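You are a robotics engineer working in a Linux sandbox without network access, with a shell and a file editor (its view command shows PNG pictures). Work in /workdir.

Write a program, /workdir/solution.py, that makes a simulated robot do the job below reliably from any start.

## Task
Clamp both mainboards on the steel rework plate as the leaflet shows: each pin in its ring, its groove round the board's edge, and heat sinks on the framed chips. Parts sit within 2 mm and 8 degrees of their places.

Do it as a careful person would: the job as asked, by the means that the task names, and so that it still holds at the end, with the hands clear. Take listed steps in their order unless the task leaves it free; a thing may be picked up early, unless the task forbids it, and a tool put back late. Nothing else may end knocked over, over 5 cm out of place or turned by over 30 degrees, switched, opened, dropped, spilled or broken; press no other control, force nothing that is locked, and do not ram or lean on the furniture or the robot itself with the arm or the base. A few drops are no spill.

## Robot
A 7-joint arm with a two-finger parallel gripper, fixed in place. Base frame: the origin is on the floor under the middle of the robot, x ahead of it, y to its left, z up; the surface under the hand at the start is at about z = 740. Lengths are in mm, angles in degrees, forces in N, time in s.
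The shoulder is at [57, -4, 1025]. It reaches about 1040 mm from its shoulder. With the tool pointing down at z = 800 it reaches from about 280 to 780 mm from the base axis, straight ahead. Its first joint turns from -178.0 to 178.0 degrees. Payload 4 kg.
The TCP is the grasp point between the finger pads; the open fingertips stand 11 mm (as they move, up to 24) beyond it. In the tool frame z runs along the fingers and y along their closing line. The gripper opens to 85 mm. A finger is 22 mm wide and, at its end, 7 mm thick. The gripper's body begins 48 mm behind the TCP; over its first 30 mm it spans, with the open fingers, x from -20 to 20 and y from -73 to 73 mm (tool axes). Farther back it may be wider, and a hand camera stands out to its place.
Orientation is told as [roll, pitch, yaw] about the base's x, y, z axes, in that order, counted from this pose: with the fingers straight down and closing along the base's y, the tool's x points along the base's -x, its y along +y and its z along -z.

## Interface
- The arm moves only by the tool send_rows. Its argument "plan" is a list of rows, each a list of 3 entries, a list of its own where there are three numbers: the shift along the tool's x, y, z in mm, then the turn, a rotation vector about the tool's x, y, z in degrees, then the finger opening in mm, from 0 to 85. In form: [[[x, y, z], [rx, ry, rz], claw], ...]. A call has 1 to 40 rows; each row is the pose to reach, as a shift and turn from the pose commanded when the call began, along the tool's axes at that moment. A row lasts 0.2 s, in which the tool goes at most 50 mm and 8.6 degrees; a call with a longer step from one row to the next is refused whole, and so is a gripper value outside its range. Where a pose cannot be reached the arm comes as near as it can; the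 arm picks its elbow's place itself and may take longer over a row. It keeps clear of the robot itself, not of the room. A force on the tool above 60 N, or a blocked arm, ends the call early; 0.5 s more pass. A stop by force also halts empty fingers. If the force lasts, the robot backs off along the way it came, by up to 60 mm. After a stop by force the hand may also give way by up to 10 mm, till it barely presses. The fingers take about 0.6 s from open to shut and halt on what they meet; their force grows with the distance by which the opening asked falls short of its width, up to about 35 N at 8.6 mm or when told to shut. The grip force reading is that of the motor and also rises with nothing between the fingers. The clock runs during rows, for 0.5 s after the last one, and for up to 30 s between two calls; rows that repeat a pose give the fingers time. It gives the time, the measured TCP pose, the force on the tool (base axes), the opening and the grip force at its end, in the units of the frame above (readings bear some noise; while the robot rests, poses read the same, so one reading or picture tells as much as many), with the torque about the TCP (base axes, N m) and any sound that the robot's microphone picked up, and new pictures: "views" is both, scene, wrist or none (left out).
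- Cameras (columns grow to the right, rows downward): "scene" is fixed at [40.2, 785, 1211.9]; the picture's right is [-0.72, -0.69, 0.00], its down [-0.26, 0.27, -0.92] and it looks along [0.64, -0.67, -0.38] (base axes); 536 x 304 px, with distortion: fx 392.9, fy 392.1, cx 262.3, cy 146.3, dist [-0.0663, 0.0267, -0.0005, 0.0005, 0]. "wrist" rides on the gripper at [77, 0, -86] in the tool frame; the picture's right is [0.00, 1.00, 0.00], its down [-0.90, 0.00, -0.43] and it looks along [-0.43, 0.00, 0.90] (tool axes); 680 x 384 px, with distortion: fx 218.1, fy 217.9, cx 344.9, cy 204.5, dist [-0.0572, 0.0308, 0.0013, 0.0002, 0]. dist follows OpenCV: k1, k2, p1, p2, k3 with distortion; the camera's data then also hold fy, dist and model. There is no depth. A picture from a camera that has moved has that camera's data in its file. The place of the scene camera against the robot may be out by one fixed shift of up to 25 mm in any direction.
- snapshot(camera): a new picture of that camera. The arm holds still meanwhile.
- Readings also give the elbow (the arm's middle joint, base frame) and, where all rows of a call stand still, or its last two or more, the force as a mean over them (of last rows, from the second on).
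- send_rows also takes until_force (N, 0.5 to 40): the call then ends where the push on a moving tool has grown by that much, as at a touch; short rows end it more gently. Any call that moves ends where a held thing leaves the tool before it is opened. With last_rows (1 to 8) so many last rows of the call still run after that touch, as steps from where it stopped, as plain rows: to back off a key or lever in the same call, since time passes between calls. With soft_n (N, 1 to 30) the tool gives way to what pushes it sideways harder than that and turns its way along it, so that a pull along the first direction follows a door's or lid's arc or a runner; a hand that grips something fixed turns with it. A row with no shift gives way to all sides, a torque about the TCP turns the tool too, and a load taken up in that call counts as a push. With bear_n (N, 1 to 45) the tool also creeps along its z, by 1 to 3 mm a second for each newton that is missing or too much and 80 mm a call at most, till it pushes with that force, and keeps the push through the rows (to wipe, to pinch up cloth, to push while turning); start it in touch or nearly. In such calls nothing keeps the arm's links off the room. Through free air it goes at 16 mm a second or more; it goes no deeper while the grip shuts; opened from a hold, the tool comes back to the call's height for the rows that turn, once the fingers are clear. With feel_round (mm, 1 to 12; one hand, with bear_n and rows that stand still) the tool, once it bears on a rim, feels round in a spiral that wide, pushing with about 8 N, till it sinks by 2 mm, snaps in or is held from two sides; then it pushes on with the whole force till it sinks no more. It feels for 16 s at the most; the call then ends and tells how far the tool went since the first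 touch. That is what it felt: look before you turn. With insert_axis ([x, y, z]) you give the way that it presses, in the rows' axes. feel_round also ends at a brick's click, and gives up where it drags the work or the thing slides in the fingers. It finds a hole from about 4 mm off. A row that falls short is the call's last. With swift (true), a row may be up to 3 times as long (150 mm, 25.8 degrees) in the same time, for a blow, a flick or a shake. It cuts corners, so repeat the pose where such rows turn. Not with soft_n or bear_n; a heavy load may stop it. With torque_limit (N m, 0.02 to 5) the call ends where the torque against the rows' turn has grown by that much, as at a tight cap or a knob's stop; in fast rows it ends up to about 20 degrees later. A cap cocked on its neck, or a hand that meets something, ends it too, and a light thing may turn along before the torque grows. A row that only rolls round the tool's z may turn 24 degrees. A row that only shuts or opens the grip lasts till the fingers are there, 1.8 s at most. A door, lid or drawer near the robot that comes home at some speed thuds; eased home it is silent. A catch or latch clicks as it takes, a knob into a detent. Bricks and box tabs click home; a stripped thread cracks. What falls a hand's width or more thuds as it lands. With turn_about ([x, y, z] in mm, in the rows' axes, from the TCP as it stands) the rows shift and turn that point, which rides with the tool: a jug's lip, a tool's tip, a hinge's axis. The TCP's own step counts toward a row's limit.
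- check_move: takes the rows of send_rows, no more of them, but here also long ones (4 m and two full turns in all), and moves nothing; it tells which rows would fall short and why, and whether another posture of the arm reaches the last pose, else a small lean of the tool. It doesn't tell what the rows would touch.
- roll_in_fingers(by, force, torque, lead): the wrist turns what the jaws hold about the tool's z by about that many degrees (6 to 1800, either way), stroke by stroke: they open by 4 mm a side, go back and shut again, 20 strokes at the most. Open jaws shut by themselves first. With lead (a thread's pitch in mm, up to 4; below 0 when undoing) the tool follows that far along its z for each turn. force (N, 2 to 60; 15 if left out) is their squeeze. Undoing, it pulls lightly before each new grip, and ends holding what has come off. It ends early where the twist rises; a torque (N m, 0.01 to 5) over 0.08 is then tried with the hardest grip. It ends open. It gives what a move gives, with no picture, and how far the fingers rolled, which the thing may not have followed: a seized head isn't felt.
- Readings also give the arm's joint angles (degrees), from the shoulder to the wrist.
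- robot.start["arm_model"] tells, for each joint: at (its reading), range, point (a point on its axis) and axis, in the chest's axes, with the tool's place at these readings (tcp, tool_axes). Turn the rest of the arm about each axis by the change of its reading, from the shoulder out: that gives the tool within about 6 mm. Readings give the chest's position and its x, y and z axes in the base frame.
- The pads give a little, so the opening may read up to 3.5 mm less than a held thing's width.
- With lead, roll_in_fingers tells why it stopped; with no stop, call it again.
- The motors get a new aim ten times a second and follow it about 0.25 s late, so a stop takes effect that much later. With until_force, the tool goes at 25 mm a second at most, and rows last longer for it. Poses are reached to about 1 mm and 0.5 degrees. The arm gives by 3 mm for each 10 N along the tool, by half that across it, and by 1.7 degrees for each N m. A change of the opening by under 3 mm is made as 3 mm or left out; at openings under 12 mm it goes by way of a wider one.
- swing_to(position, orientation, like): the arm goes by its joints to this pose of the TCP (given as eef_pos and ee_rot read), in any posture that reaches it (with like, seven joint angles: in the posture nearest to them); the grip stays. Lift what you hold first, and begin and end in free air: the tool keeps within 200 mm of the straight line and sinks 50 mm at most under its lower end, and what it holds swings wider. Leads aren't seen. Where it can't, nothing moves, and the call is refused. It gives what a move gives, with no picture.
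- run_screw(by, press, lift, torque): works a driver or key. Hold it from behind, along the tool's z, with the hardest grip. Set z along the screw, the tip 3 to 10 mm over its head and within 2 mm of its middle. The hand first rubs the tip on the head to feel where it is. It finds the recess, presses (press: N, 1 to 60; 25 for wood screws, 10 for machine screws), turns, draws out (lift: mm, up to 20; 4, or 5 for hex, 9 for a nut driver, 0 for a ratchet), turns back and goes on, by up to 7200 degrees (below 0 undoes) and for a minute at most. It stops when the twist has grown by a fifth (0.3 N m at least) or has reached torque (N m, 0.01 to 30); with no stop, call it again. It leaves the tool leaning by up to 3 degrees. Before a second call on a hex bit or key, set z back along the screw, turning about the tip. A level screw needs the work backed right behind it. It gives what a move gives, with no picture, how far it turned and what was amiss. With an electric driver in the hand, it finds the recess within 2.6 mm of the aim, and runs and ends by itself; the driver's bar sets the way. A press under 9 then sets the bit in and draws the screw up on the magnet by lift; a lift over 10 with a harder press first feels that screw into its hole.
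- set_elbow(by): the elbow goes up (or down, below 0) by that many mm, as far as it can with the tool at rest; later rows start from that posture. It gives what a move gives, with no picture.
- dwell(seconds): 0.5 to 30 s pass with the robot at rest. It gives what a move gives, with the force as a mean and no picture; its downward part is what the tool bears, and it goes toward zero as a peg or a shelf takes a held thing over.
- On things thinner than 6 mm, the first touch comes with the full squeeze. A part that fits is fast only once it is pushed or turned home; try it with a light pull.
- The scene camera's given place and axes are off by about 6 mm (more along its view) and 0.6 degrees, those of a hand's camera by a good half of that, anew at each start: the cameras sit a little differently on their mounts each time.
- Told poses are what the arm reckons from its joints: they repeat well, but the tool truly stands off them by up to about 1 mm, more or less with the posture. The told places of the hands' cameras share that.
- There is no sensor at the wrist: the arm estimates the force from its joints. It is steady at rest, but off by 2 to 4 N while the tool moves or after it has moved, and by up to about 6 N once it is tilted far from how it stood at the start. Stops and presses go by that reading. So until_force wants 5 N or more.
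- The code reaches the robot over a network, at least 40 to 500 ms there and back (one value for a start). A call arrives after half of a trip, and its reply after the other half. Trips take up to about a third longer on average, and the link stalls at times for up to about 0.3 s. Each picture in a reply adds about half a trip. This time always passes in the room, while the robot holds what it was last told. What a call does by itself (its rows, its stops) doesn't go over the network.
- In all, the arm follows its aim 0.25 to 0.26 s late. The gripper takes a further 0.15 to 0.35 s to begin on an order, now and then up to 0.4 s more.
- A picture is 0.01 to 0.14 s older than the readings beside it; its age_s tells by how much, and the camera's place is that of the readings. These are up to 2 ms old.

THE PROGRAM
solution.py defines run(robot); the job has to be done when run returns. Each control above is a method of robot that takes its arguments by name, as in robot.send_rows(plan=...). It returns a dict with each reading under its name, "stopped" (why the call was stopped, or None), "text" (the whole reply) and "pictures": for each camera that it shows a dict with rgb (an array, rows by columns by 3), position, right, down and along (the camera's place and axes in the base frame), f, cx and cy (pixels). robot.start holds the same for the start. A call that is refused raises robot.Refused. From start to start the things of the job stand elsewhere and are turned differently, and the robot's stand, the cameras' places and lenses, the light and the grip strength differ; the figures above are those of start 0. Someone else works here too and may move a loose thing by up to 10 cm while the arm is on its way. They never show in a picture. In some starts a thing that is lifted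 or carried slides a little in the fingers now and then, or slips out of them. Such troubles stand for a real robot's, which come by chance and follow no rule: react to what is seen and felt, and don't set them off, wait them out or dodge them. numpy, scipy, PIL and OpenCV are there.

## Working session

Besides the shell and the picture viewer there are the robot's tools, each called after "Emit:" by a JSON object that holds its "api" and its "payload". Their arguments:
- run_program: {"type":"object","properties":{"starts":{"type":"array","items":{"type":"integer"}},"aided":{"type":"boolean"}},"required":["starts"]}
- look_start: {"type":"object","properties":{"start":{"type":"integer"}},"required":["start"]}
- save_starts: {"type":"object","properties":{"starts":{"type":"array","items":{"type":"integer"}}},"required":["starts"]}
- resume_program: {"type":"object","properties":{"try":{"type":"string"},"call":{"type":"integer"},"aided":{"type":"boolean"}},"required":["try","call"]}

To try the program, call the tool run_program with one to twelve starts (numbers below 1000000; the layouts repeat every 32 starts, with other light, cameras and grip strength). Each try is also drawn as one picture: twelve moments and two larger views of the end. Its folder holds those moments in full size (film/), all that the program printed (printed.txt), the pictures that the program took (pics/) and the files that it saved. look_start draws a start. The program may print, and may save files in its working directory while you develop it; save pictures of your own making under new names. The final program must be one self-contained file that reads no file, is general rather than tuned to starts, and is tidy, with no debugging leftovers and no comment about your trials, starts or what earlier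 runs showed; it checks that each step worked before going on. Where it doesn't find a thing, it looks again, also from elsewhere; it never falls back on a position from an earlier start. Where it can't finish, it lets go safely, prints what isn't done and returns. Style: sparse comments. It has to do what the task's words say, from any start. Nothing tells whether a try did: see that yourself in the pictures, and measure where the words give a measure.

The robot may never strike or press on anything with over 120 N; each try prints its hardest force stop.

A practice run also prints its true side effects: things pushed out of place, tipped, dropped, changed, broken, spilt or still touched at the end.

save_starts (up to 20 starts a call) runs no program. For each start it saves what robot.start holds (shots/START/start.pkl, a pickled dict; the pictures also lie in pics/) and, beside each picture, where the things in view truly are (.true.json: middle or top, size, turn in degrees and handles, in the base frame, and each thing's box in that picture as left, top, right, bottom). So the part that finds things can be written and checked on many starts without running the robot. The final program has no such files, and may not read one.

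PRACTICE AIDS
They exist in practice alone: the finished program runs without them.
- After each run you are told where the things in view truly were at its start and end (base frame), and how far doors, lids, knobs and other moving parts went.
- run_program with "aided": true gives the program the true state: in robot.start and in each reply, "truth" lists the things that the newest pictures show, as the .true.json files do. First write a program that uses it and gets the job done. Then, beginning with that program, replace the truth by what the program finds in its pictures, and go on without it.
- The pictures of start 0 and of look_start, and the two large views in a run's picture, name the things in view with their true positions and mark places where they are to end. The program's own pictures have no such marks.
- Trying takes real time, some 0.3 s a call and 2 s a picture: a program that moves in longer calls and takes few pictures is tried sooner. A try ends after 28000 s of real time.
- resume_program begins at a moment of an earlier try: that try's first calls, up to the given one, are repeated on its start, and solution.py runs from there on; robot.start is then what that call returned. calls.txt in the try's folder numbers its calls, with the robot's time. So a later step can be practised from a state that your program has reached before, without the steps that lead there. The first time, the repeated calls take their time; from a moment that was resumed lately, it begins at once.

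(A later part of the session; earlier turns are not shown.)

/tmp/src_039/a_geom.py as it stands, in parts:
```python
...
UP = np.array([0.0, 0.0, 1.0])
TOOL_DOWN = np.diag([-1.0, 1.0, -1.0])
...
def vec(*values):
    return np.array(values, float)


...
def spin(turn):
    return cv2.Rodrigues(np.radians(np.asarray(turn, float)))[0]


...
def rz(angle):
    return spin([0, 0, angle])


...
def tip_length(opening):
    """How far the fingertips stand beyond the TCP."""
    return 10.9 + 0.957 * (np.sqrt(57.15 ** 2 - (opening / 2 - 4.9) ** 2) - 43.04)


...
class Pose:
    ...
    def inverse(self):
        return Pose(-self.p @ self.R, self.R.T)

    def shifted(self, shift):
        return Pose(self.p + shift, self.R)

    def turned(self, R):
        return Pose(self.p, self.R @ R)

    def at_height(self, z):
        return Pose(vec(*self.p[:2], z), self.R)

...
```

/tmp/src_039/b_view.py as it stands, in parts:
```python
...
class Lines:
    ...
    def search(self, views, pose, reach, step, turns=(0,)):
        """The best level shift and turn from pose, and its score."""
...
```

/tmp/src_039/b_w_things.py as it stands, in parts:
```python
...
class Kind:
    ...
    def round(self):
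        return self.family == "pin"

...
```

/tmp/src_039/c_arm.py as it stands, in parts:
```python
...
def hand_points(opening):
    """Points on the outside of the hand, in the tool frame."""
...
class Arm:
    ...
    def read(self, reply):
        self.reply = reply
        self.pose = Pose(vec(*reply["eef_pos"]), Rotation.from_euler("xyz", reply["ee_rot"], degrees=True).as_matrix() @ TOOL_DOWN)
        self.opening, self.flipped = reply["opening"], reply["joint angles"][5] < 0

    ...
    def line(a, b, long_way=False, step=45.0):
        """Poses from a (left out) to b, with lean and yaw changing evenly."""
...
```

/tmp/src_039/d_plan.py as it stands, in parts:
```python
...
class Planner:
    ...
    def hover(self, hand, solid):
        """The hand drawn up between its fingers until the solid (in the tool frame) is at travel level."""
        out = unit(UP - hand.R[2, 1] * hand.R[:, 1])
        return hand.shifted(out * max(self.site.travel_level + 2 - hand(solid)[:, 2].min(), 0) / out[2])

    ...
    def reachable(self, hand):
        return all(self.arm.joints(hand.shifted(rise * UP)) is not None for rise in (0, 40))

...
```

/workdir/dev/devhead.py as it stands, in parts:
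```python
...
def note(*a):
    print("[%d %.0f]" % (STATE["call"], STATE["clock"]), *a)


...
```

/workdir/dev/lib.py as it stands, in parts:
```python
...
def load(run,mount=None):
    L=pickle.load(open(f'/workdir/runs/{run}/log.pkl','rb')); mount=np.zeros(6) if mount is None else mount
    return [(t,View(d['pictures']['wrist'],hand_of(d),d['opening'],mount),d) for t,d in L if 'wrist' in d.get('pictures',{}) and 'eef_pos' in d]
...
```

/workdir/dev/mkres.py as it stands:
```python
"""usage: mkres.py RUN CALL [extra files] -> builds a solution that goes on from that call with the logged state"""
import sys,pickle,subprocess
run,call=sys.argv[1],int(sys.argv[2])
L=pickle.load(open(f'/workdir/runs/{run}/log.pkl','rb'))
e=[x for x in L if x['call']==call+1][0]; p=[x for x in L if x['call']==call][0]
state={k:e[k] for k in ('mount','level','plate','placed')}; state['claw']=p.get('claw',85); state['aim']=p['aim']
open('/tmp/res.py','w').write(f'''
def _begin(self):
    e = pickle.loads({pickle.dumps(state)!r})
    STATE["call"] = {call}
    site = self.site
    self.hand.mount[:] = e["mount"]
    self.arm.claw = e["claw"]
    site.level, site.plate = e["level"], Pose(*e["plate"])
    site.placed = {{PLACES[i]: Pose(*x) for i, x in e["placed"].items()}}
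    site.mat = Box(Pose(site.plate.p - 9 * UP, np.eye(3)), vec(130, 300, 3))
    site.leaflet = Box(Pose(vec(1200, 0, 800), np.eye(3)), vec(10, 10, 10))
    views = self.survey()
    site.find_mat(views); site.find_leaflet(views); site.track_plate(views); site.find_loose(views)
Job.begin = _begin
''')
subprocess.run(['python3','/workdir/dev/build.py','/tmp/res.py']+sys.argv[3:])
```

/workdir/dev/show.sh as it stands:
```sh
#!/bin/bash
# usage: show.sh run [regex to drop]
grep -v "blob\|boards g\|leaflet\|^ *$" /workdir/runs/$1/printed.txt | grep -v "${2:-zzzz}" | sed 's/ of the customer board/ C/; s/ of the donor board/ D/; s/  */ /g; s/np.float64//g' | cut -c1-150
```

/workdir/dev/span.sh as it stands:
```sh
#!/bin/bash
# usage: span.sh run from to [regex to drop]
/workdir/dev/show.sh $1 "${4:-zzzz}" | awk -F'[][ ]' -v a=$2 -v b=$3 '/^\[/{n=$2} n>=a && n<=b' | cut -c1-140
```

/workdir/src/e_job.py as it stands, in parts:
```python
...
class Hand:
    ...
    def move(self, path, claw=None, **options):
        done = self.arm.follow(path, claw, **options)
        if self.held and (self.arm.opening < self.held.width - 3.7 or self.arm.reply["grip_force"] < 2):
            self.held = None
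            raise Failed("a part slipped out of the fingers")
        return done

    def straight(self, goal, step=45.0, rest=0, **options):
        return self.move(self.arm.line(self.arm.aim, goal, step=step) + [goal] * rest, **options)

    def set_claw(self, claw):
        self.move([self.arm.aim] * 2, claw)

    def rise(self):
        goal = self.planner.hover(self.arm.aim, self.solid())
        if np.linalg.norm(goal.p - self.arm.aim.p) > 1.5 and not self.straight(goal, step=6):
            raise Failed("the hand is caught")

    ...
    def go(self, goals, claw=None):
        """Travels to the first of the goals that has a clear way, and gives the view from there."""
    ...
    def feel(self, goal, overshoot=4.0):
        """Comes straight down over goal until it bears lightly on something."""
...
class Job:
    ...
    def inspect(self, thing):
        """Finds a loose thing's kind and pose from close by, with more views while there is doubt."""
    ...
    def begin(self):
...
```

```bash
cd /workdir && python3 - <<'E'
exec(open('dev/lib.py').read())
L=pickle.load(open('runs/041_start106/log.pkl','rb'))
for e in L:
    if 21<=e['call']<=33:
        print(e['call'],e['rows'],e['opts'],'aim',np.round(e['aim'][0],1),'pos',e['eef_pos'],'rot',e['ee_rot'],'F',e['force'],'op',e['opening'],e['grip_force'],str(e['stopped'])[:60])
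L=pickle.load(open('runs/041_start105/log.pkl','rb'))
for e in L:
    if 132<=e['call']<=138 or 149<=e['call']<=154 or 48<=e['call']<=51:
        print(e['call'],e['rows'],e['opts'],'aim',np.round(e['aim'][0],1),'pos',e['eef_pos'],'rot',e['ee_rot'],'F',e['force'],'op',e['opening'],e['grip_force'],str(e['stopped'])[:60])
E
dev/span.sh 041_start106 18 36 | cut -c1-130 | head -30; dev/show.sh 041_start105 | grep "level\|calib"
```

```text
21 2 {'views': 'none'} aim [669.8 213.9 772.9] pos [669.7, 214.0, 772.5] rot [0.0, 0.0, -180.0] F [-0.4, 0.9, 0.0] op 46.0 19.2 None
22 5 {'views': 'none'} aim [669.8 214.  801.8] pos [669.8, 214.1, 801.8] rot [0.0, 0.0, -180.0] F [-0.4, 1.4, -1.6] op 46.0 19.5 None
23 14 {'views': 'wrist'} aim [502.3 -19.4 801.8] pos [502.9, -19.1, 801.6] rot [-0.2, -0.1, -94.0] F [0.0, 0.8, 0.1] op 46.0 19.6 None
24 8 {'views': 'wrist', 'until_force': 7} aim [501.5 -18.8 781.1] pos [501.5, -18.9, 780.5] rot [0.9, 0.0, -93.6] F [-0.1, 0.4, -1.2] op 46.0 19.6 None
25 16 {'views': 'none', 'until_force': 5} aim [501.5 -19.1 769.6] pos [501.5, -19.4, 774.4] rot [1.0, -0.3, -93.6] F [0.0, 0.7, -0.8] op 46.0 20.0 stopped in row 15: the force on the tool changed by as much 
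26 3 {'views': 'wrist', 'until_force': 15} aim [501.5 -19.1 772.2] pos [501.2, -19.0, 775.5] rot [0.6, -0.2, -93.5] F [-1.9, 2.8, 1.6] op 46.0 19.7 stopped in row 3: the force on the tool passed its limit at 
27 1 {'views': 'none', 'until_force': 15} aim [501.2 -19.  775.5] pos [501.7, -19.4, 775.3] rot [1.0, -0.3, -93.6] F [-0.1, 1.3, -0.4] op 46.0 19.2 None
28 2 {'views': 'none'} aim [501.2 -19.  775.5] pos [501.5, -19.5, 775.5] rot [1.0, -0.3, -93.6] F [0.0, 1.4, -0.4] op 54.0 0.1 None
29 5 {'views': 'none'} aim [500.8 -19.1 801. ] pos [500.9, -19.3, 801.2] rot [1.1, -0.3, -93.6] F [-0.3, 0.9, -0.4] op 54.0 0.1 None
30 4 {'views': 'wrist'} aim [575.7 -58.4 808.2] pos [575.6, -58.5, 807.7] rot [-0.3, 0.0, -93.6] F [0.6, 2.1, -0.5] op 84.7 0.0 None
31 5 {'views': 'wrist'} aim [446.6 -50.3 808.2] pos [446.1, -50.1, 808.5] rot [-0.3, 0.0, -93.6] F [0.0, 2.3, 0.8] op 84.7 0.0 None
32 11 {'views': 'wrist'} aim [682.5 250.3 791.1] pos [682.2, 249.8, 791.5] rot [0.0, 0.1, -78.5] F [0.2, 1.5, -0.4] op 84.7 0.0 None
33 10 {'views': 'wrist'} aim [700.2 166.3 791.1] pos [701.2, 166.5, 791.4] rot [-0.1, 0.2, -138.0] F [-0.9, 2.1, -0.2] op 84.7 0.0 None
48 13 {'views': 'wrist'} aim [602.9 103.2 803.3] pos [603.3, 103.1, 803.7] rot [-3.6, -3.3, -53.5] F [-0.6, 0.4, -1.5] op 58.5 0.0 None
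49 10 {'views': 'none', 'until_force': 7} aim [601.4 102.1 770.8] pos [601.3, 102.3, 770.9] rot [-3.6, -3.3, -53.5] F [-0.2, 0.4, 0.6] op 58.5 0.1 None
50 2 {'views': 'none'} aim [601.4 102.1 770.8] pos [601.7, 102.3, 772.1] rot [-3.2, -3.2, -53.5] F [0.3, 0.5, 1.7] op 41.1 0.0 None
51 2 {'views': 'none'} aim [601.4 102.1 771.2] pos [601.3, 102.2, 771.0] rot [-3.2, -3.2, -53.5] F [0.3, 0.7, -0.8] op 58.5 0.2 None
132 6 {'views': 'wrist'} aim [612.7 105.5 794.8] pos [613.3, 104.9, 794.6] rot [0.0, 0.2, -143.3] F [0.5, 1.9, -0.7] op 72.8 0.1 None
133 7 {'views': 'none', 'until_force': 7} aim [612.7 105.5 767.8] pos [612.8, 105.7, 767.5] rot [0.0, 0.1, -143.2] F [-0.4, -0.2, 0.9] op 72.8 0.0 None
134 16 {'views': 'none', 'until_force': 5} aim [612.7 105.5 756.8] pos [612.7, 105.6, 760.9] rot [-0.1, 0.1, -143.2] F [0.2, -0.5, 2.4] op 72.8 0.0 stopped in row 15: the force on the tool changed by as much 
135 3 {'views': 'wrist', 'until_force': 15} aim [612.7 105.5 758.7] pos [612.7, 105.6, 760.8] rot [-0.1, 0.1, -143.2] F [-0.7, -0.7, 5.2] op 72.8 0.2 None
136 40 {'views': 'none', 'until_force': 12} aim [467.7 198.3 760.2] pos [468.2, 197.5, 760.8] rot [0.1, 0.0, -122.6] F [3.0, -2.2, 3.0] op 73.4 1.8 None
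137 12 {'views': 'none', 'until_force': 12} aim [447.  211.5 760.2] pos [446.6, 210.5, 760.8] rot [0.3, -0.2, -90.5] F [-0.8, -3.2, 3.3] op 73.1 1.0 None
138 6 {'views': 'none'} aim [447.  211.5 794.8] pos [447.4, 211.0, 794.8] rot [0.1, 0.0, -89.8] F [-1.6, 1.2, -2.1] op 72.8 0.1 None
149 9 {'views': 'wrist'} aim [563.1 137.7 794.8] pos [563.0, 137.4, 794.4] rot [0.2, 0.2, -161.1] F [0.1, 0.2, -1.3] op 72.8 0.1 None
150 7 {'views': 'none', 'until_force': 7} aim [563.1 137.7 767.8] pos [563.0, 137.8, 767.7] rot [0.2, 0.1, -161.1] F [-0.5, -0.6, 0.7] op 72.8 0.1 None
151 16 {'views': 'none', 'until_force': 5} aim [563.1 137.7 756.8] pos [562.7, 137.6, 760.9] rot [0.0, 0.1, -161.0] F [-0.7, 0.3, 1.8] op 72.8 0.2 stopped in row 15: the force on the tool changed by as much 
152 3 {'views': 'wrist', 'until_force': 15} aim [563.1 137.7 758.7] pos [562.7, 137.7, 760.8] rot [0.0, 0.1, -161.0] F [-1.7, 0.2, 4.6] op 73.1 0.2 None
153 40 {'views': 'none', 'until_force': 12} aim [447.  139.5 760.2] pos [447.4, 138.9, 760.7] rot [0.3, -0.2, -90.2] F [3.6, -0.8, 2.1] op 73.4 1.8 None
154 6 {'views': 'none'} aim [447.  139.5 794.8] pos [446.7, 138.9, 794.9] rot [0.1, -0.2, -90.0] F [0.0, -0.1, -1.9] op 72.8 0.1 None
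[18 78] board grey [(0.64), (0.29), (0.34)] [669.82 213.94 756.33] yaw -90.1 tilt 0.4 share 0.89
[18 78] == customer board grey 46.0 [669.82 213.94 755.88] True
[18 78] plan [-0. -0. 16.99] yaw -0 12 8
[21 90] gripped 46.0 19.2 [-0.12 -0.06 0.37]
[23 95] plate moved [-0.12 0.03 0.03] [ 0.04 -0.02 -0.02] share [1.]
[23 95] held share 0.79
[23 95] gauge in hand [-0.55 0.46 -0.43] error [ 1.06 -0.25 27.52] [-0.03 1.13 -0.33]
[24 98] plate moved [ 0.07 0.05 -0.44] [ 0.06 -0.03 0.02] share [0.99]
[24 98] held share 0.86
[24 98] gauge in hand [ 0.44 0.03 -0.01] error [-0.08 0.3 6.91] [ 0.42 0.21 -0.09]
[26 104] feel 0.82 1.92 [-1.9, 2.8, 1.6]
[26 104] plate moved [-0.25 0.35 0.66] [0.15 0.28 0.14] share [0.98]
[26 104] held share 0.90
[26 104] gauge in hand [ 0.16 -0.11 -0.09] error [-0.34 0.08 0.61] [ 0.21 0.72 -0.1 ]
[30 109] plate moved [ 0.62 -0.44 -0.22] [-0. -0.01 -0.04] share [0.91]
[31 111] plate moved [ 0.02 0.08 -0.06] [0.08 0.02 0. ] share [0.97]
[31 111] audit customer board [-0.19 0.09 -0.04] [ 0.06 0.06 -0.11] share 0.92
[31 111] == donor board green 46.0 [670.18 308.9 755.18] False
[34 119] board green [(0.71), (0.35), (0.34)] [669.69 308.84 755.85] yaw -90.2 tilt 0.1 share 0.82
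[34 119] == donor board green 46.0 [669.69 308.84 755.88] True
[34 119] plan [-0. -0. 16.99] yaw -0 12 8
[10 44] calibrate 5 [ 1.76 4.95 -2.66 0.11 -0.24 -0.22] [607.18 -4.1 752. ] 171.7345900653419 [-0.07 -0.07] rms [0.12 0.09 0.31 0.07 0.08 0.02]
[14 61] level 751.4772509531635
[15 63] calibrate 5 [ 1.77 4.74 -2.19 0.12 -0.25 -0.22] [607.19 -4.1 751.48] 171.7358910362834 [-0.07 -0.07] rms [0.12 0.09 0.31 0.07 0.08 0.02]
```

```bash
cd /workdir && cat dev/build.py && sed -n 1,48p src/b_w_things.py && sed -n 98,299p src/b_w_things.py | grep -n "def recognise_board" -A42 && grep -n "def tip_length" -A5 src/*.py
```

```text
import glob,sys
src=''.join(open(f).read() for f in sorted(glob.glob('/workdir/src/*.py')))
if sys.argv[1:]==['final']:
    src=''.join(l for l in src.splitlines(True) if not l.rstrip().endswith('# dev'))
else:
    src+=open('/workdir/dev/devhead.py').read()
    for f in sys.argv[1:]: src+='\n\n'+open(f).read()
compile(src,'solution.py','exec')
open('/workdir/solution.py','w').write(src); print(len(src.splitlines()),'lines')


BEVEL = 1.6
FIN_PITCH = 7 / 24
SEAT = 0.15  # height of a chip's top over the middle of a board
SINK_SLIDE = 1.8


@dataclass(eq=False)
class Kind:
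    """A sort of thing. Its frame has the origin in its middle and z up; a heat sink's fins run along y."""
    colour: str
    family: str
    size: np.ndarray
    top: Lines

    @property
    def round(self):
        return self.family == "pin"

    @cache
    def hull(self, grown=0.0):
        x, y, z = self.size / 2 + grown
        if self.round:
            return np.array([rz(a) @ [x, 0, h] for a in range(0, 360, 10) for h in (-z, z)])
        return lattice([-x, x], [-y, y], [-z, z])

    def depth(self, R):
        """How far it reaches below its middle in that attitude."""
        return (self.hull() @ R[2]).max()

    def at_rest(self, R):
        """The nearest attitude in which it stays put on a level top."""
        up = R[2]
        if self.round and abs(up[2]) < 0.7:
            face = unit(up * [1, 1, 0])
        else:
            face = np.sign(up) * (np.arange(3) == (2 if self.round else abs(up).argmax()))
        return align(R @ face, UP) @ R


@dataclass(eq=False)
class Thing:
    kind: Kind
    pose: Pose
    sure: bool = False


161:def recognise_board(kind, views, point, heights):
162-    """The board near point, sought in the first view and then fitted to all. None if it isn't there."""
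163-    tries = [kind.top.search(views[:1], Pose(vec(*point[:2], z), np.eye(3)), 10, 1, range(0, 360, 3)) for z in heights]
164-    pose = max(tries, key=lambda x: x[1])[0]
165-    pose = kind.top.fit(views[:1], pose, [1, 1, 2, 3, 3, 2])[0]
166-    sight = views[0].camera.p - pose.p
167-    shifts = np.outer(np.arange(-8, 8, 0.4), sight / sight[2])
168-    pose, share = kind.top.fit(views, pose.shifted(shifts[kind.top.scores(views[1:], pose, shifts).argmax()]), [1, 1, 1, 2, 2, 2])
169-    note("   board", kind.colour, [round(x[1], 2) for x in tries], pose.p, "yaw %.1f tilt %.1f share %.2f" % (pose.yaw, pose.tilt, share))  # dev
170-    height = min(heights, key=lambda z: abs(z - pose.p[2]))
171-    if pose.tilt < 2 and abs(height - pose.p[2]) < 1.5:
172-        pose = pose.levelled().at_height(height)
173-    return Thing(kind, pose, True) if share > 0.45 else None
174-
175-
176-def refine_held(kind, view, pose):
177-    """The pose of a thing in the fingers, or None. Where fins don't show or glare hides a pin's ring, the given pose stands."""
178-    if kind.family == "sink":
179-        fins = kind.top.only(~kind.top.edge)
180-        shifts = np.outer(np.linspace(-0.45, 0.45, 13) * kind.size[0] * FIN_PITCH, pose.R[:, 0])
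181-        found, share = fins.fit([view], pose.shifted(shifts[fins.scores([view], pose, shifts).argmax()]), [1] + [FIRM] * 5)
182-        note("   held share %.2f" % share)  # dev
183-        return found if share > 0.6 else pose
184-    turns, slack = ((0,), [1, 1] + [FIRM] * 4) if kind.round else ((-2, 0, 2), np.ones(6))
185-    found, share = kind.top.fit([view], kind.top.search([view], pose, 6, 0.4, turns)[0], slack)
186-    note("   held share %.2f" % share)  # dev
187-    glare = kind.round and view.sample(WHITE, view.project(pose([8 * UP])))[0] > 150
188-    return found if share > 0.35 else pose if glare else None
189-
190-
191-def in_sight(thing, view):
192-    """Whether the view shows the thing where it is thought to be."""
193-    kind = thing.kind
194-    if kind.family == "board":
195-        return kind.top.fit([view], thing.pose, [1, 1, 1, FIRM, FIRM, 1])[1] > 0.4
196-    planes = tangent_planes(view, kind.colour, thing.pose.p)
197-    if planes is None:
198-        return False
199-    normals, offsets = planes
200-    miss = np.median(abs(offsets - BEVEL - (normals @ thing.pose(kind.hull(-BEVEL)).T).max(1)))
201-    note("   in sight %.2f" % miss)  # dev
202-    return miss < 1.5
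src/a_geom.py:71:def tip_length(opening):
src/a_geom.py-72-    """How far the fingertips stand beyond the TCP."""
src/a_geom.py-73-    return 10.9 + 0.957 * (np.sqrt(57.15 ** 2 - (opening / 2 - 4.9) ** 2) - 43.04)
src/a_geom.py-74-
src/a_geom.py-75-
src/a_geom.py-76-def lattice(*axes):
```

```bash
cd /workdir && cat dev/devhead.py | head -60; cat > /tmp/exp.py <<'E'
def _truth(job):
    job.hand.move([job.arm.aim], until_force=15, look=True)
    for t in job.arm.reply.get("truth") or ():
        if "donor" in str(t.get("name")): return t
def _work(self):
    self.begin()
    site, hand, arm = self.site, self.hand, self.arm
    for chip, half, side, up in ((vec(4, -16, 0), 9.4, 90, 0.2), (vec(4, -16, 0), 9.4, 0, 0.2), (vec(4, -16, 0), 9.4, 90, 0.8)):
        board = [x for x in site.loose if x.kind.family == "board"][0]
        self.inspect(board)
        width = round(2 * half)
        goals = [board.pose @ Pose(chip + (tip_length(width) - 0.57) * UP, rz(side + f) @ TOOL_DOWN) for f in (0, 180)]
        goal = [g for g in goals if self.planner.reachable(g)][0]
        hand.go([self.planner.hover(goal, hand_points(width))], width + 5)
        hand.straight(goal.shifted(7 * UP), step=4, until_force=7)
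        hand.feel(goal)
        z = arm.pose.p[2]
        hand.move([goal.at_height(z + up + tip_length(width) - tip_length(width + 5))] * 2, until_force=15)
        hand.set_claw(width - 5)
        note("EXP side", side, "up", up, "touch", z - goal.p[2], "now", arm.pose.p[2] - z, "opening", arm.opening, arm.reply["grip_force"], arm.reply["force"])
        low = arm.aim
        hand.straight(low.shifted(30 * UP), step=4, rest=2)
        note("EXP lifted", arm.opening, arm.reply["grip_force"], _truth(self))
        hand.straight(arm.aim.shifted(vec(0, 120, 0)), rest=1)
        hand.straight(low.shifted(30 * UP), rest=2)
        note("EXP carried", arm.opening, arm.reply["grip_force"], _truth(self))
        hand.straight(low.shifted(UP), step=4, rest=1, until_force=7)
        hand.set_claw(width + 6)
        hand.rise()
Job.work = _work
E
python3 dev/mkres.py 041_start105 176 /tmp/exp.py
```

```text
import pickle, time
np.set_printoptions(precision=2, suppress=True, linewidth=200)
STATE = {"call": 0, "clock": 0.0}


def note(*a):
    print("[%d %.0f]" % (STATE["call"], STATE["clock"]), *a)


class Logged:
    def __init__(self, robot):
        self.r, self.start, self.Refused, self.log, self.job = robot, robot.start, robot.Refused, [], None

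    def __getattr__(self, name):
        def call(**k):
            STATE["call"] += 1
            d = getattr(self.r, name)(**k)
            STATE["clock"] = d.get("clock", 0)
            e = {a: b for a, b in d.items() if a != "pictures"}
            e.update(call=STATE["call"], name=name, opts={a: b for a, b in k.items() if a != "plan"}, pic=bool(d.get("pictures")))
            if self.job:
                h, s = self.job.hand, self.job.site
                aim = self.job.arm.aim
                if "plan" in k:
                    aim = aim.nudged(np.r_[k["plan"][-1][0], k["plan"][-1][1]])
                    e["claw"], e["rows"] = k["plan"][-1][2], len(k["plan"])
                e.update(aim=(aim.p, aim.R), mount=h.mount.copy(), level=s.level, plate=s.plate and (s.plate.p, s.plate.R),
                         held=h.held and (h.held.kind.colour, h.held.kind.size[0], h.held.offset.p, h.held.offset.R),
                         placed={PLACES.index(x): (p.p, p.R) for x, p in s.placed.items()})
            self.log.append(e)
            if d.get("stopped") and ("until_force" not in k or "force on the tool" not in d["stopped"]):
                note("STOP", d["stopped"])
            if d.get("sound"):
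                note("SOUND", d["sound"])
            return d
        return call

    def save(self, last=False):
        pickle.dump(self.log, open("log.pkl", "wb"))
        if last:
            note("END")
            print(" " * 3000)
1839 lines
```

Emit:
{"api": "resume_program", "payload": {"try": "041_start105", "call": 176, "aided": true}}

```text
start 105: the program ran to its end; ended at 677 s after 56 calls; force stops 0; side effects: none; picture: runs/042_start105/film.png
truly, at the start (base frame, mm): customer mainboard middle [665.0, 135.0, 756.0], turned -90.0 degrees; donor mainboard middle [665.0, 230.0, 756.0], turned -90.0 degrees; steel rework plate middle [608.0, -6.0, 753.0], turned 172.0 degrees; red clamp pin middle [672.0, -138.0, 754.0], turned 83.0 degrees; red clamp pin middle [737.0, -245.0, 754.0], turned 153.0 degrees; blue clamp pin middle [461.0, -360.0, 754.0], turned 22.0 degrees; blue clamp pin middle [614.0, -315.0, 754.0], turned 44.0 degrees; yellow clamp pin middle [676.0, -262.0, 754.0], turned 60.0 degrees; red clamp pin middle [504.0, -385.0, 747.0], turned 179.0 degrees; red clamp pin middle [656.0, -226.0, 754.0], turned 44.0 degrees; blue clamp pin middle [719.0, -139.0, 754.0], turned 63.0 degrees; blue clamp pin middle [476.0, -302.0, 754.0], turned 28.0 degrees; large heat sink middle [739.0, 135.0, 751.0], turned 145.0 degrees; small heat sink middle [375.0, -61.0, 745.0], turned 135.0 degrees; large heat sink middle [600.0, 287.0, 751.0], turned 3.0 degrees; small heat sink middle [478.0, 286.0, 751.0], turned -19.0 degrees
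truly, at the end (base frame, mm): customer mainboard middle [663.0, -14.0, 758.0], turned 172.0 degrees; donor mainboard middle [532.0, 136.0, 748.0], turned -137.0 degrees; steel rework plate middle [608.0, -6.0, 753.0], turned 172.0 degrees; red clamp pin middle [672.0, -138.0, 754.0], turned 83.0 degrees; red clamp pin middle [737.0, -245.0, 754.0], turned 153.0 degrees; blue clamp pin middle [461.0, -360.0, 754.0], turned 22.0 degrees; blue clamp pin middle [614.0, -315.0, 754.0], turned 44.0 degrees; yellow clamp pin middle [676.0, -262.0, 754.0], turned 60.0 degrees; red clamp pin middle [504.0, -385.0, 747.0], turned 179.0 degrees; red clamp pin middle [656.0, -226.0, 754.0], turned 44.0 degrees; blue clamp pin middle [719.0, -139.0, 754.0], turned 63.0 degrees; blue clamp pin middle [476.0, -302.0, 754.0], turned 28.0 degrees; large heat sink middle [739.0, 135.0, 751.0], turned 145.0 degrees; small heat sink middle [375.0, -61.0, 745.0], turned 135.0 degrees; large heat sink middle [600.0, 287.0, 751.0], turned 3.0 degrees; small heat sink middle [478.0, 286.0, 751.0], turned -19.0 degrees
```

```bash
cd /workdir && dev/show.sh 042_start105 "plate moved\|held share\|blob" | cut -c1-260 | head -30
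```

```text
[183 570] board green [(0.27), (0.72), (0.36)] [530.09 138.78 747.04] yaw -137.1 tilt 0.1 share 0.87
[187 585] feel 0.17 0.07 [0.2, 0.6, 4.4]
[189 587] EXP side 90 up 0.2 touch 0.06693333324074047 now 2.300000000000068 opening 14.3 1.2 [0.7, 0.4, 4.0]
[191 591] EXP lifted 14.3 0.1 {'name': 'donor mainboard', 'centre': [531.0, 137.0, 748.0], 'size': [46.0, 70.0, 3.0], 'yaw': -137.0, 'tilt': 0, 'foot_
[194 595] EXP carried 14.3 0.1 {'name': 'donor mainboard', 'centre': [531.0, 137.0, 748.0], 'size': [46.0, 70.0, 3.0], 'yaw': -137.0, 'tilt': 0, 'foot
[200 607] board green [(0.23), (0.54), (0.32)] [529.96 138.27 746.88] yaw -137.0 tilt 0.2 share 0.95
[204 620] feel 0.67 0.27 [-1.2, 0.3, 4.0]
[206 623] EXP side 0 up 0.2 touch 0.26693333324078594 now 2.0 opening 13.6 0.3 [0.9, 0.2, 2.6]
[208 626] EXP lifted 13.6 0.0 {'name': 'donor mainboard', 'centre': [532.0, 137.0, 748.0], 'size': [46.0, 70.0, 3.0], 'yaw': -137.0, 'tilt': 0, 'foot_
[211 630] EXP carried 13.6 0.1 {'name': 'donor mainboard', 'centre': [532.0, 137.0, 748.0], 'size': [46.0, 70.0, 3.0], 'yaw': -137.0, 'tilt': 0, 'foot
[217 641] board green [(0.26), (0.54), (0.37)] [530.35 138.16 747.17] yaw -137.2 tilt 0.3 share 0.84
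[221 656] feel 0.17 0.07 [-0.9, 0.2, 4.9]
[223 659] EXP side 90 up 0.8 touch 0.06693333324074047 now 2.300000000000068 opening 14.3 0.6 [0.1, 0.2, 2.6]
[225 662] EXP lifted 14.3 0.0 {'name': 'donor mainboard', 'centre': [532.0, 136.0, 748.0], 'size': [46.0, 70.0, 3.0], 'yaw': -137.0, 'tilt': 0, 'foot_
[228 666] EXP carried 14.3 0.1 {'name': 'donor mainboard', 'centre': [532.0, 136.0, 748.0], 'size': [46.0, 70.0, 3.0], 'yaw': -137.0, 'tilt': 0, 'foot
Both boards are clamped and all heat sinks are in place.
[232 676] END
```

```bash
cd /workdir && python3 - <<'E'
import glob,re,numpy as np,collections
exec(open('dev/lib.py').read())
C=collections.Counter()
for d in sorted(glob.glob('runs/0[34]*')):
    try: L=open(d+'/printed.txt').read().splitlines()
    except: continue
    for i,l in enumerate(L):
        if re.search(r'== \w+ board (grey|green) .*True',l) and i+1<len(L) and 'plan [' in L[i+1]:
            v=np.array(re.search(r'plan \[(.*?)\]',L[i+1]).group(1).split(),float)
            g=next((x for x in L[i+2:i+8] if 'gripped' in x),None)
            if not g: continue
            op=float(g.split('gripped')[1].split()[0])
            w=46 if op<55 else 70
            a=v[1] if w==46 else v[0]
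            sh=min((0,13,-13,26,-26),key=lambda s:min(abs(np.hypot(a-s,v[2])-(tip_length(w)-r)) for r in (4.6,3.7,2.8,1.9,1)))
            C[(w,sh,round(np.degrees(np.arctan2(abs(a-sh),v[2]))),round(tip_length(w)-np.hypot(a-sh,v[2]),1),op>w-3.6)]+=1
for k in sorted(C): print(k,C[k])
E
cat > /tmp/exp.py <<'E'
def _truth(job):
    job.hand.move([job.arm.aim], until_force=15, look=True)
    for t in job.arm.reply.get("truth") or ():
        if "donor" in str(t.get("name")): return t["centre"], t["yaw"]
def _work(self):
    self.begin()
    site, hand, arm = self.site, self.hand, self.arm
    board = [x for x in site.loose if x.kind.family == "board"][0]
    for press, shift, turn in ((0.6, vec(0, 90, 0), 40), (1.3, vec(20, -70, 0), -60), (0.3, vec(-40, 70, 0), 30)):
        self.inspect(board)
        width = 32
        goals = [board.pose @ Pose((tip_length(width) - 0.57) * UP, rz(90 + f) @ TOOL_DOWN) for f in (0, 180)]
        goal = [g for g in goals if self.planner.reachable(g) and self.planner.reachable(Pose(g.p + shift, rz(turn) @ g.R))][0]
        hand.go([self.planner.hover(goal, hand_points(width))], width)
        hand.straight(goal.shifted(7 * UP), step=4, until_force=7)
        hand.feel(goal)
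        z = arm.pose.p[2]
        start, end = goal.at_height(z - press), Pose(goal.p + shift, rz(turn) @ goal.R).at_height(z - press)
        done = hand.move([start] + arm.line(start, end, step=4) + [end], until_force=12)
        note("EXP press", press, "touch", z - goal.p[2], done, arm.reply["force"], "want", board.pose.p + shift, board.pose.yaw + turn)
        board.pose, board.sure = board.pose.shifted(shift), False
        hand.rise()
        note("EXP got", _truth(self))
Job.work = _work
E
python3 dev/mkres.py 041_start105 176 /tmp/exp.py
```

```text
(46, -26, 0, np.float64(4.6), True) 3
(46, -26, 4, np.float64(3.7), True) 3
(46, -13, 0, np.float64(4.6), True) 1
(46, -13, 4, np.float64(3.7), True) 2
(46, 0, 0, np.float64(1.0), False) 2
(46, 0, 0, np.float64(1.9), False) 1
(46, 0, 0, np.float64(2.8), False) 2
(46, 0, 0, np.float64(3.7), False) 1
(46, 0, 0, np.float64(3.7), True) 1
(46, 0, 0, np.float64(4.6), True) 81
(46, 0, 4, np.float64(1.0), False) 2
(46, 0, 4, np.float64(1.9), False) 2
(46, 0, 4, np.float64(2.8), True) 1
(46, 0, 4, np.float64(3.7), False) 1
(46, 0, 4, np.float64(3.7), True) 17
(46, 0, 8, np.float64(2.8), True) 3
(46, 0, 12, np.float64(2.8), True) 1
(46, 0, 16, np.float64(1.9), True) 1
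(70, 0, 0, np.float64(1.0), False) 1
(70, 0, 0, np.float64(4.6), True) 2
(70, 0, 4, np.float64(1.0), False) 1
(70, 0, 4, np.float64(3.7), True) 1
1833 lines
```

Emit:
{"api": "resume_program", "payload": {"try": "041_start105", "call": 176, "aided": true}}

```text
start 105: the program ran to its end; ended at 610 s after 18 calls; force stops 0; side effects: none; picture: runs/043_start105/film.png
truly, at the start (base frame, mm): customer mainboard middle [665.0, 135.0, 756.0], turned -90.0 degrees; donor mainboard middle [665.0, 230.0, 756.0], turned -90.0 degrees; steel rework plate middle [608.0, -6.0, 753.0], turned 172.0 degrees; red clamp pin middle [672.0, -138.0, 754.0], turned 83.0 degrees; red clamp pin middle [737.0, -245.0, 754.0], turned 153.0 degrees; blue clamp pin middle [461.0, -360.0, 754.0], turned 22.0 degrees; blue clamp pin middle [614.0, -315.0, 754.0], turned 44.0 degrees; yellow clamp pin middle [676.0, -262.0, 754.0], turned 60.0 degrees; red clamp pin middle [504.0, -385.0, 747.0], turned 179.0 degrees; red clamp pin middle [656.0, -226.0, 754.0], turned 44.0 degrees; blue clamp pin middle [719.0, -139.0, 754.0], turned 63.0 degrees; blue clamp pin middle [476.0, -302.0, 754.0], turned 28.0 degrees; large heat sink middle [739.0, 135.0, 751.0], turned 145.0 degrees; small heat sink middle [375.0, -61.0, 745.0], turned 135.0 degrees; large heat sink middle [600.0, 287.0, 751.0], turned 3.0 degrees; small heat sink middle [478.0, 286.0, 751.0], turned -19.0 degrees
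truly, at the end (base frame, mm): customer mainboard middle [663.0, -14.0, 758.0], turned 172.0 degrees; donor mainboard middle [560.0, 195.0, 748.0], turned -157.0 degrees; steel rework plate middle [608.0, -6.0, 753.0], turned 172.0 degrees; red clamp pin middle [672.0, -138.0, 754.0], turned 83.0 degrees; red clamp pin middle [737.0, -245.0, 754.0], turned 153.0 degrees; blue clamp pin middle [461.0, -360.0, 754.0], turned 22.0 degrees; blue clamp pin middle [614.0, -315.0, 754.0], turned 44.0 degrees; yellow clamp pin middle [676.0, -262.0, 754.0], turned 60.0 degrees; red clamp pin middle [504.0, -385.0, 747.0], turned 179.0 degrees; red clamp pin middle [656.0, -226.0, 754.0], turned 44.0 degrees; blue clamp pin middle [719.0, -139.0, 754.0], turned 63.0 degrees; blue clamp pin middle [476.0, -302.0, 754.0], turned 28.0 degrees; large heat sink middle [739.0, 135.0, 751.0], turned 145.0 degrees; small heat sink middle [375.0, -61.0, 745.0], turned 135.0 degrees; large heat sink middle [600.0, 287.0, 751.0], turned 3.0 degrees; small heat sink middle [478.0, 286.0, 751.0], turned -19.0 degrees
```

```bash
cd /workdir && dev/show.sh 043_start105 "plate moved\|held share\|blob" | cut -c1-200 | head -30
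```

```text
[183 571] board green [(0.28), (0.6), (0.36)] [530.07 138.78 747.05] yaw -137.2 tilt 0.1 share 0.85
[187 586] feel 0.03 -0.07 [-0.2, 1.0, 3.5]
[188 592] EXP press 0.6 touch -0.06900328444783099 True [-2.5, -1.7, 2.3] want [530.07 228.78 747.18] -97.19708003213731
[190 595] EXP got ([560.0, 195.0, 748.0], -157.0)
[193 602] board green [(0.17), (0.22), (0.16)] [539.2 222.94 747.21] yaw 23.1 tilt 0.5 share 0.27
Traceback (most recent call last):
 File "solution.py", line 1735, in run
 job.work()
 ~~~~~~~~^^
 File "solution.py", line 1819, in _work
 self.inspect(board)
 ~~~~~~~~~~~~^^^^^^^
 File "solution.py", line 1457, in inspect
 raise Failed(f"no {thing.kind.colour} {thing.kind.family} is where one was seen")
<run_path>.Failed: no green board is where one was seen
Stopped: no green board is where one was seen. Not done: donor board, yellow pin C, blue pin of the customer board, blue pin of the customer board, re
[194 610] END
```

```bash
cd /workdir && cat > /tmp/exp.py <<'E'
def _truth(job):
    job.hand.move([job.arm.aim], until_force=15, look=True)
    for t in job.arm.reply.get("truth") or ():
        if "donor" in str(t.get("name")): return Pose(vec(*t["centre"]), rz(t["yaw"]))
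def _work(self):
    self.begin()
    site, hand, arm = self.site, self.hand, self.arm
    board = [x for x in site.loose if x.kind.family == "board"][0]
    ends = itertools.cycle([(vec(520, 215, 0), -100), (vec(560, 125, 0), -150)])
    for name, width, at, side, press in (("top8", 32, vec(0, 0, -0.57), 90, 2.4), ("frame", 20.5, vec(4, -16, -0.57), 0, 0.8),
                                         ("cage hover", 72, vec(0, 0, -1.7), 0, -0.2), ("cage hard", 72, vec(0, 0, -1.7), 0, 2.0), ("frame hover", 20.5, vec(4, -16, -0.57), 0, -0.3),
                                         ("top1", 0, vec(0, 2, -0.57), 0, 1.5)):
        self.inspect(board)
        grips = [Pose(at + tip_length(width) * UP, rz(side + f) @ TOOL_DOWN) for f in (0, 180)]
        p, yaw = next(ends)
        end = Pose(vec(*p[:2], board.pose.p[2]), rz(yaw))
        grip = [g for g in grips if self.planner.reachable(board.pose @ g) and self.planner.reachable(end @ g)][0]
        goal = board.pose @ grip
        hand.go([self.planner.hover(goal, hand_points(round(width)))], width)
        hand.straight(goal.shifted(7 * UP), step=4, until_force=7)
        hand.feel(goal)
        z = arm.pose.p[2]
        path = [(x).at_height(z - press) for x in [goal] + arm.line(goal, end @ grip, step=4)]
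        note("EXP", name, "touch %.2f" % (z - goal.p[2]), "opening", arm.opening, len(path))
        for i in range(0, len(path), 6):
            done = hand.move(path[i:i + 6], until_force=20)
            F = arm.reply["force"]
            t = _truth(self)
            e = (arm.pose @ grip.inverse()).inverse() @ t if t else None
            note("EXP    ", done, F, "z %.1f" % (arm.pose.p[2] - z), e and (e.p[:2].round(0), round(e.yaw)))
        hand.rise()
        t = _truth(self)
        board.pose, board.sure = t or end, False
Job.work = _work
E
python3 dev/mkres.py 041_start105 176 /tmp/exp.py
```

```text
1843 lines
```

Emit:
{"api": "resume_program", "payload": {"try": "041_start105", "call": 176, "aided": true}}

```text
start 105: the program ran to its end; ended at 753 s after 97 calls; force stops 0; side effects: none; picture: runs/044_start105/film.png
truly, at the start (base frame, mm): customer mainboard middle [665.0, 135.0, 756.0], turned -90.0 degrees; donor mainboard middle [665.0, 230.0, 756.0], turned -90.0 degrees; steel rework plate middle [608.0, -6.0, 753.0], turned 172.0 degrees; red clamp pin middle [672.0, -138.0, 754.0], turned 83.0 degrees; red clamp pin middle [737.0, -245.0, 754.0], turned 153.0 degrees; blue clamp pin middle [461.0, -360.0, 754.0], turned 22.0 degrees; blue clamp pin middle [614.0, -315.0, 754.0], turned 44.0 degrees; yellow clamp pin middle [676.0, -262.0, 754.0], turned 60.0 degrees; red clamp pin middle [504.0, -385.0, 747.0], turned 179.0 degrees; red clamp pin middle [656.0, -226.0, 754.0], turned 44.0 degrees; blue clamp pin middle [719.0, -139.0, 754.0], turned 63.0 degrees; blue clamp pin middle [476.0, -302.0, 754.0], turned 28.0 degrees; large heat sink middle [739.0, 135.0, 751.0], turned 145.0 degrees; small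 heat sink middle [375.0, -61.0, 745.0], turned 135.0 degrees; large heat sink middle [600.0, 287.0, 751.0], turned 3.0 degrees; small heat sink middle [478.0, 286.0, 751.0], turned -19.0 degrees
truly, at the end (base frame, mm): customer mainboard middle [663.0, -14.0, 758.0], turned 172.0 degrees; donor mainboard middle [560.0, 135.0, 748.0], turned -147.0 degrees; steel rework plate middle [608.0, -6.0, 753.0], turned 172.0 degrees; red clamp pin middle [672.0, -138.0, 754.0], turned 83.0 degrees; red clamp pin middle [737.0, -245.0, 754.0], turned 153.0 degrees; blue clamp pin middle [461.0, -360.0, 754.0], turned 22.0 degrees; blue clamp pin middle [614.0, -315.0, 754.0], turned 44.0 degrees; yellow clamp pin middle [676.0, -262.0, 754.0], turned 60.0 degrees; red clamp pin middle [504.0, -385.0, 747.0], turned 179.0 degrees; red clamp pin middle [656.0, -226.0, 754.0], turned 44.0 degrees; blue clamp pin middle [719.0, -139.0, 754.0], turned 63.0 degrees; blue clamp pin middle [476.0, -302.0, 754.0], turned 28.0 degrees; large heat sink middle [739.0, 135.0, 751.0], turned 145.0 degrees; small heat sink middle [375.0, -61.0, 745.0], turned 135.0 degrees; large heat sink middle [600.0, 287.0, 751.0], turned 3.0 degrees; small heat sink middle [478.0, 286.0, 751.0], turned -19.0 degrees
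```

```bash
cd /workdir && dev/show.sh 044_start105 "plate moved\|held share\|blob\|feel" | cut -c1-140 | head -60
```

```text
[183 571] board green [(0.28), (0.61), (0.34)] [530.1 138.81 747. ] yaw -137.1 tilt 0.0 share 0.88
[187 586] EXP top8 touch 0.33 opening 32.3 21
[189 589] EXP True [0.2, -3.7, 5.4] z -0.3 (array([ 5., 10.]), -11)
[191 592] EXP True [0.4, -4.3, 6.9] z -0.3 (array([ 7., 20.]), -22)
[193 594] EXP True [1.9, -4.2, 5.5] z 0.1 (array([13., 30.]), -32)
[195 597] EXP True [0.0, -2.1, 7.7] z -0.2 (array([19., 35.]), -38)
[200 606] board green [(0.26), (0.61), (0.33)] [549.76 191.68 746.93] yaw -138.7 tilt 0.3 share 0.93
[204 622] EXP frame touch -0.17 opening 20.4 18
[206 624] EXP True [-1.1, 3.7, 4.5] z 1.9 (array([-2., -1.]), 2)
[208 627] EXP True [-0.9, 3.4, 3.6] z 2.2 (array([ -9., -16.]), 5)
[210 630] EXP True [0.2, 2.5, 1.8] z 0.3 (array([-18., -39.]), 9)
[215 638] board green [(0.27), (0.67), (0.39)] [555.16 169.72 747.14] yaw -141.3 tilt 0.3 share 0.83
[219 651] EXP cage hover touch 0.03 opening 72.4 16
[221 654] EXP True [-0.3, -1.4, 2.2] z 0.9 (array([ 2., 11.]), -11)
[223 656] EXP True [0.7, -1.5, 1.4] z 1.2 (array([13., 22.]), -28)
[225 659] EXP True [0.6, -2.4, 2.3] z 0.7 (array([24., 30.]), -38)
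[230 668] board green [(0.27), (0.75), (0.31)] [544.1 186.18 746.62] yaw -138.1 tilt 0.2 share 0.74
[234 681] EXP cage hard touch -0.07 opening 72.4 17
[236 684] EXP True [-1.8, 3.9, 4.9] z 0.5 (array([-4., -9.]), 0)
[238 686] EXP True [-1.4, 3.7, 4.4] z 0.7 (array([ -7., -10.]), 0)
[240 689] EXP True [-1.9, 4.5, 2.6] z 1.0 (array([ -8., -10.]), 1)
[245 697] board green [(0.29), (0.54), (0.36)] [561.4 139.09 747.24] yaw -148.6 tilt 0.2 share 0.82
[249 710] EXP frame hover touch 0.13 opening 20.7 21
[251 713] EXP True [2.7, -1.9, 2.6] z 2.1 (array([ 3., 12.]), -11)
[253 716] EXP True [0.8, -0.2, 0.1] z 0.0 (array([19., 33.]), -25)
[255 719] EXP True [0.2, -0.8, -0.4] z 0.1 (array([45., 47.]), -39)
[257 721] EXP True [0.4, -0.4, -0.8] z 0.3 (array([61., 49.]), -47)
[262 730] board green [(0.28), (0.6), (0.33)] [556.93 148.39 747.07] yaw -147.0 tilt 0.2 share 0.76
[266 743] EXP top1 touch 0.99 opening 0.0 7
[268 746] EXP True [-1.1, 3.3, 3.5] z 0.7 (array([-4., -7.]), 2)
[270 748] EXP True [-1.1, 4.5, 4.0] z 0.8 (array([-4., -8.]), 3)
Both boards are clamped and all heat sinks are in place.
[273 752] END
```

```bash
cd /workdir && cat > /tmp/exp.py <<'E'
def _truth(job):
    job.hand.move([job.arm.aim], until_force=15, look=True)
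    for t in job.arm.reply.get("truth") or ():
        if "donor" in str(t.get("name")): return Pose(vec(*t["centre"]), rz(t["yaw"]))
def _work(self):
    self.begin()
    site, hand, arm = self.site, self.hand, self.arm
    board = [x for x in site.loose if x.kind.family == "board"][0]
    # the tool in the board's frame pushes along +y from behind the -y edge
    trials = (("inner slow", 80, 0, (0, 0), 0.3, 0.5), ("outer", 0, 0, (0, 0), 0.3, 2), ("narrow", 0, 90, (0, 0), 0.3, 2), ("shovel", 0, 90, (25, 0), 0.3, 2),
              ("rake", 0, 90, (-25, 0), 0.3, 2), ("outer shovel", 0, 0, (25, 0), 0.3, 2), ("outer rake", 0, 0, (-25, 0), 0.3, 2))
    for name, width, side, lean, press, step in trials:
        self.inspect(board)
        flipb = 180 * ((board.pose.R[:, 1] @ (vec(530, 190, 0) - board.pose.p * [1, 1, 0])) < 0)
        frame = board.pose.turned(rz(flipb))
        goals = []
        for f in (0, 180):
            R = spin([lean[0], 0, 0]) @ rz(side + f) @ TOOL_DOWN
            pts = hand_points(width)[:15]
            pts = np.vstack([pts, pts * [1, -1, 1]]) @ R.T
            low = pts[pts[:, 2] < pts[:, 2].min() + 2]
            y = 3 if width else -35 - 4 - low[:, 1].max()
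            goals.append(frame @ Pose(vec(0, y, -1.7 - pts[:, 2].min()), R))
        goal = [g for g in goals if self.planner.reachable(g)][0]
        hand.go([self.planner.hover(goal, hand_points(width))], width)
        hand.straight(goal.shifted(7 * UP), step=4, until_force=7)
        hand.feel(goal)
        z = arm.pose.p[2]
        note("EXP", name, "touch %.2f" % (z - goal.p[2]), "opening", arm.opening)
        t0 = _truth(self) or frame
        for d in (6, 12, 20, 32):
            done = hand.straight(goal.shifted(d * frame.R[:, 1]).at_height(z - press), step=step, until_force=20) if hand.move([arm.aim.at_height(z - press)], until_force=20) else None
            F = frame.R.T @ arm.reply["force"]
            t = _truth(self)
            note("EXP    ", d, done, F, "z %.1f" % (arm.pose.p[2] - z), t and ((frame.R.T @ (t.p - t0.p))[:2].round(0), round(t.yaw - t0.yaw)))
        hand.rise()
        t = _truth(self)
        board.pose, board.sure = t or board.pose, False
Job.work = _work
E
python3 dev/mkres.py 041_start105 176 /tmp/exp.py
```

```text
1848 lines
```

Emit:
{"api": "resume_program", "payload": {"try": "041_start105", "call": 176, "aided": true}}

```text
start 105: the program ran to its end; ended at 785 s after 120 calls; force stops 0; side effects: none; picture: runs/045_start105/film.png
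truly, at the start (base frame, mm): customer mainboard middle [665.0, 135.0, 756.0], turned -90.0 degrees; donor mainboard middle [665.0, 230.0, 756.0], turned -90.0 degrees; steel rework plate middle [608.0, -6.0, 753.0], turned 172.0 degrees; red clamp pin middle [672.0, -138.0, 754.0], turned 83.0 degrees; red clamp pin middle [737.0, -245.0, 754.0], turned 153.0 degrees; blue clamp pin middle [461.0, -360.0, 754.0], turned 22.0 degrees; blue clamp pin middle [614.0, -315.0, 754.0], turned 44.0 degrees; yellow clamp pin middle [676.0, -262.0, 754.0], turned 60.0 degrees; red clamp pin middle [504.0, -385.0, 747.0], turned 179.0 degrees; red clamp pin middle [656.0, -226.0, 754.0], turned 44.0 degrees; blue clamp pin middle [719.0, -139.0, 754.0], turned 63.0 degrees; blue clamp pin middle [476.0, -302.0, 754.0], turned 28.0 degrees; large heat sink middle [739.0, 135.0, 751.0], turned 145.0 degrees; small heat sink middle [375.0, -61.0, 745.0], turned 135.0 degrees; large heat sink middle [600.0, 287.0, 751.0], turned 3.0 degrees; small heat sink middle [478.0, 286.0, 751.0], turned -19.0 degrees
truly, at the end (base frame, mm): customer mainboard middle [663.0, -14.0, 758.0], turned 172.0 degrees; donor mainboard middle [555.0, 196.0, 748.0], turned -142.0 degrees; steel rework plate middle [608.0, -6.0, 753.0], turned 172.0 degrees; red clamp pin middle [672.0, -137.0, 754.0], turned 83.0 degrees; red clamp pin middle [737.0, -244.0, 754.0], turned 153.0 degrees; blue clamp pin middle [461.0, -360.0, 754.0], turned 22.0 degrees; blue clamp pin middle [614.0, -314.0, 754.0], turned 44.0 degrees; yellow clamp pin middle [676.0, -261.0, 754.0], turned 60.0 degrees; red clamp pin middle [504.0, -385.0, 747.0], turned 179.0 degrees; red clamp pin middle [656.0, -225.0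, 754.0], turned 44.0 degrees; blue clamp pin middle [719.0, -138.0, 754.0], turned 63.0 degrees; blue clamp pin middle [476.0, -302.0, 754.0], turned 28.0 degrees; large heat sink middle [739.0, 135.0, 751.0], turned 145.0 degrees; small heat sink middle [375.0, -61.0, 745.0], turned 135.0 degrees; large heat sink middle [600.0, 288.0, 751.0], turned 3.0 degrees; small heat sink middle [478.0, 286.0, 751.0], turned -19.0 degrees
```

```bash
cd /workdir && dev/show.sh 045_start105 "plate moved\|held share\|blob\|feel\|board green" | cut -c1-120 | head -60
```

```text
[188 589] EXP inner slow touch -0.45 opening 80.2
[192 594] EXP 6 True [-0.05 -2.41 1.9 ] z 0.7 (array([0., 0.]), 0)
[195 600] EXP 12 True [-0.68 -2.5 2.8 ] z 0.9 (array([-0., 3.]), 0)
[198 605] EXP 20 True [ 0.03 -2.62 2.4 ] z 0.8 (array([ 0., 11.]), 0)
[201 612] EXP 32 True [-0.2 -2.13 2.8 ] z 0.9 (array([-0., 23.]), 0)
[210 637] EXP outer touch -0.38 opening 0.0
[214 642] EXP 6 True [-0.18 -0.79 0.7 ] z 0.4 (array([0., 0.]), 0)
[217 645] EXP 12 True [-0.82 -2.37 3.5 ] z 1.1 (array([1., 1.]), 0)
[220 648] EXP 20 True [-1.46 -2.19 4.1 ] z 0.9 (array([1., 7.]), -1)
[223 652] EXP 32 True [-0.57 -3.14 3.1 ] z 1.9 (array([ 1., 18.]), -2)
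[233 679] EXP narrow touch 0.02 opening 0.0
[237 683] EXP 6 True [ 0.05 -0.71 -0.6 ] z 0.0 (array([0., 0.]), 0)
[240 686] EXP 12 True [ 0.77 -0.94 -0.5 ] z 0.1 (array([0., 0.]), 0)
[243 689] EXP 20 True [ 0.33 -0.69 -1. ] z -0.1 (array([0., 0.]), 0)
[246 693] EXP 32 True [ 2.21 -2.34 1.2 ] z -0.1 (array([0., 0.]), 0)
[255 719] EXP shovel touch 0.78 opening 0.0
[259 722] EXP 6 True [-0.96 0.88 0.3 ] z -0.2 (array([0., 0.]), 0)
[262 726] EXP 12 True [-0.13 0.48 2.1 ] z 0.8 (array([-0., 3.]), 0)
[265 729] EXP 20 True [-0.08 -1.08 7. ] z 1.6 (array([-1., 4.]), 0)
[268 733] EXP 32 True [ 0.25 -2.61 6.5 ] z 2.5 (array([-0., 13.]), 0)
[277 755] EXP rake touch 0.38 opening 0.0
[281 759] EXP 6 True [ 0.21 -2.97 1.6 ] z -0.1 (array([0., 4.]), 0)
[284 762] EXP 12 True [ 0.45 -2.01 -0.7 ] z 0.0 (array([ 0., 10.]), 0)
[287 765] EXP 20 True [ 0.26 -1.61 -1.2 ] z -0.1 (array([ 1., 19.]), 0)
[290 769] EXP 32 True [ 0.21 -2.33 -0.3 ] z -0.2 (array([-0., 31.]), 0)
Traceback (most recent call last):
 File "solution.py", line 1735, in run
 job.work()
 ~~~~~~~~^^
 File "solution.py", line 1834, in _work
 hand.go([self.planner.hover(goal, hand_points(width))], width)
 ~~~~~~~^^^^^^^^^^^^^^^^^^^^^^^^^^^^^^^^^^^^^^^^^^^^^^^^^^^^^^^
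 File "solution.py", line 1291, in go
 raise Failed("the arm has no clear way")
<run_path>.Failed: the arm has no clear way
Stopped: the arm has no clear way. Not done: donor board, yellow pin C, blue pin of the customer board, blue pin of the 
[296 785] END
```

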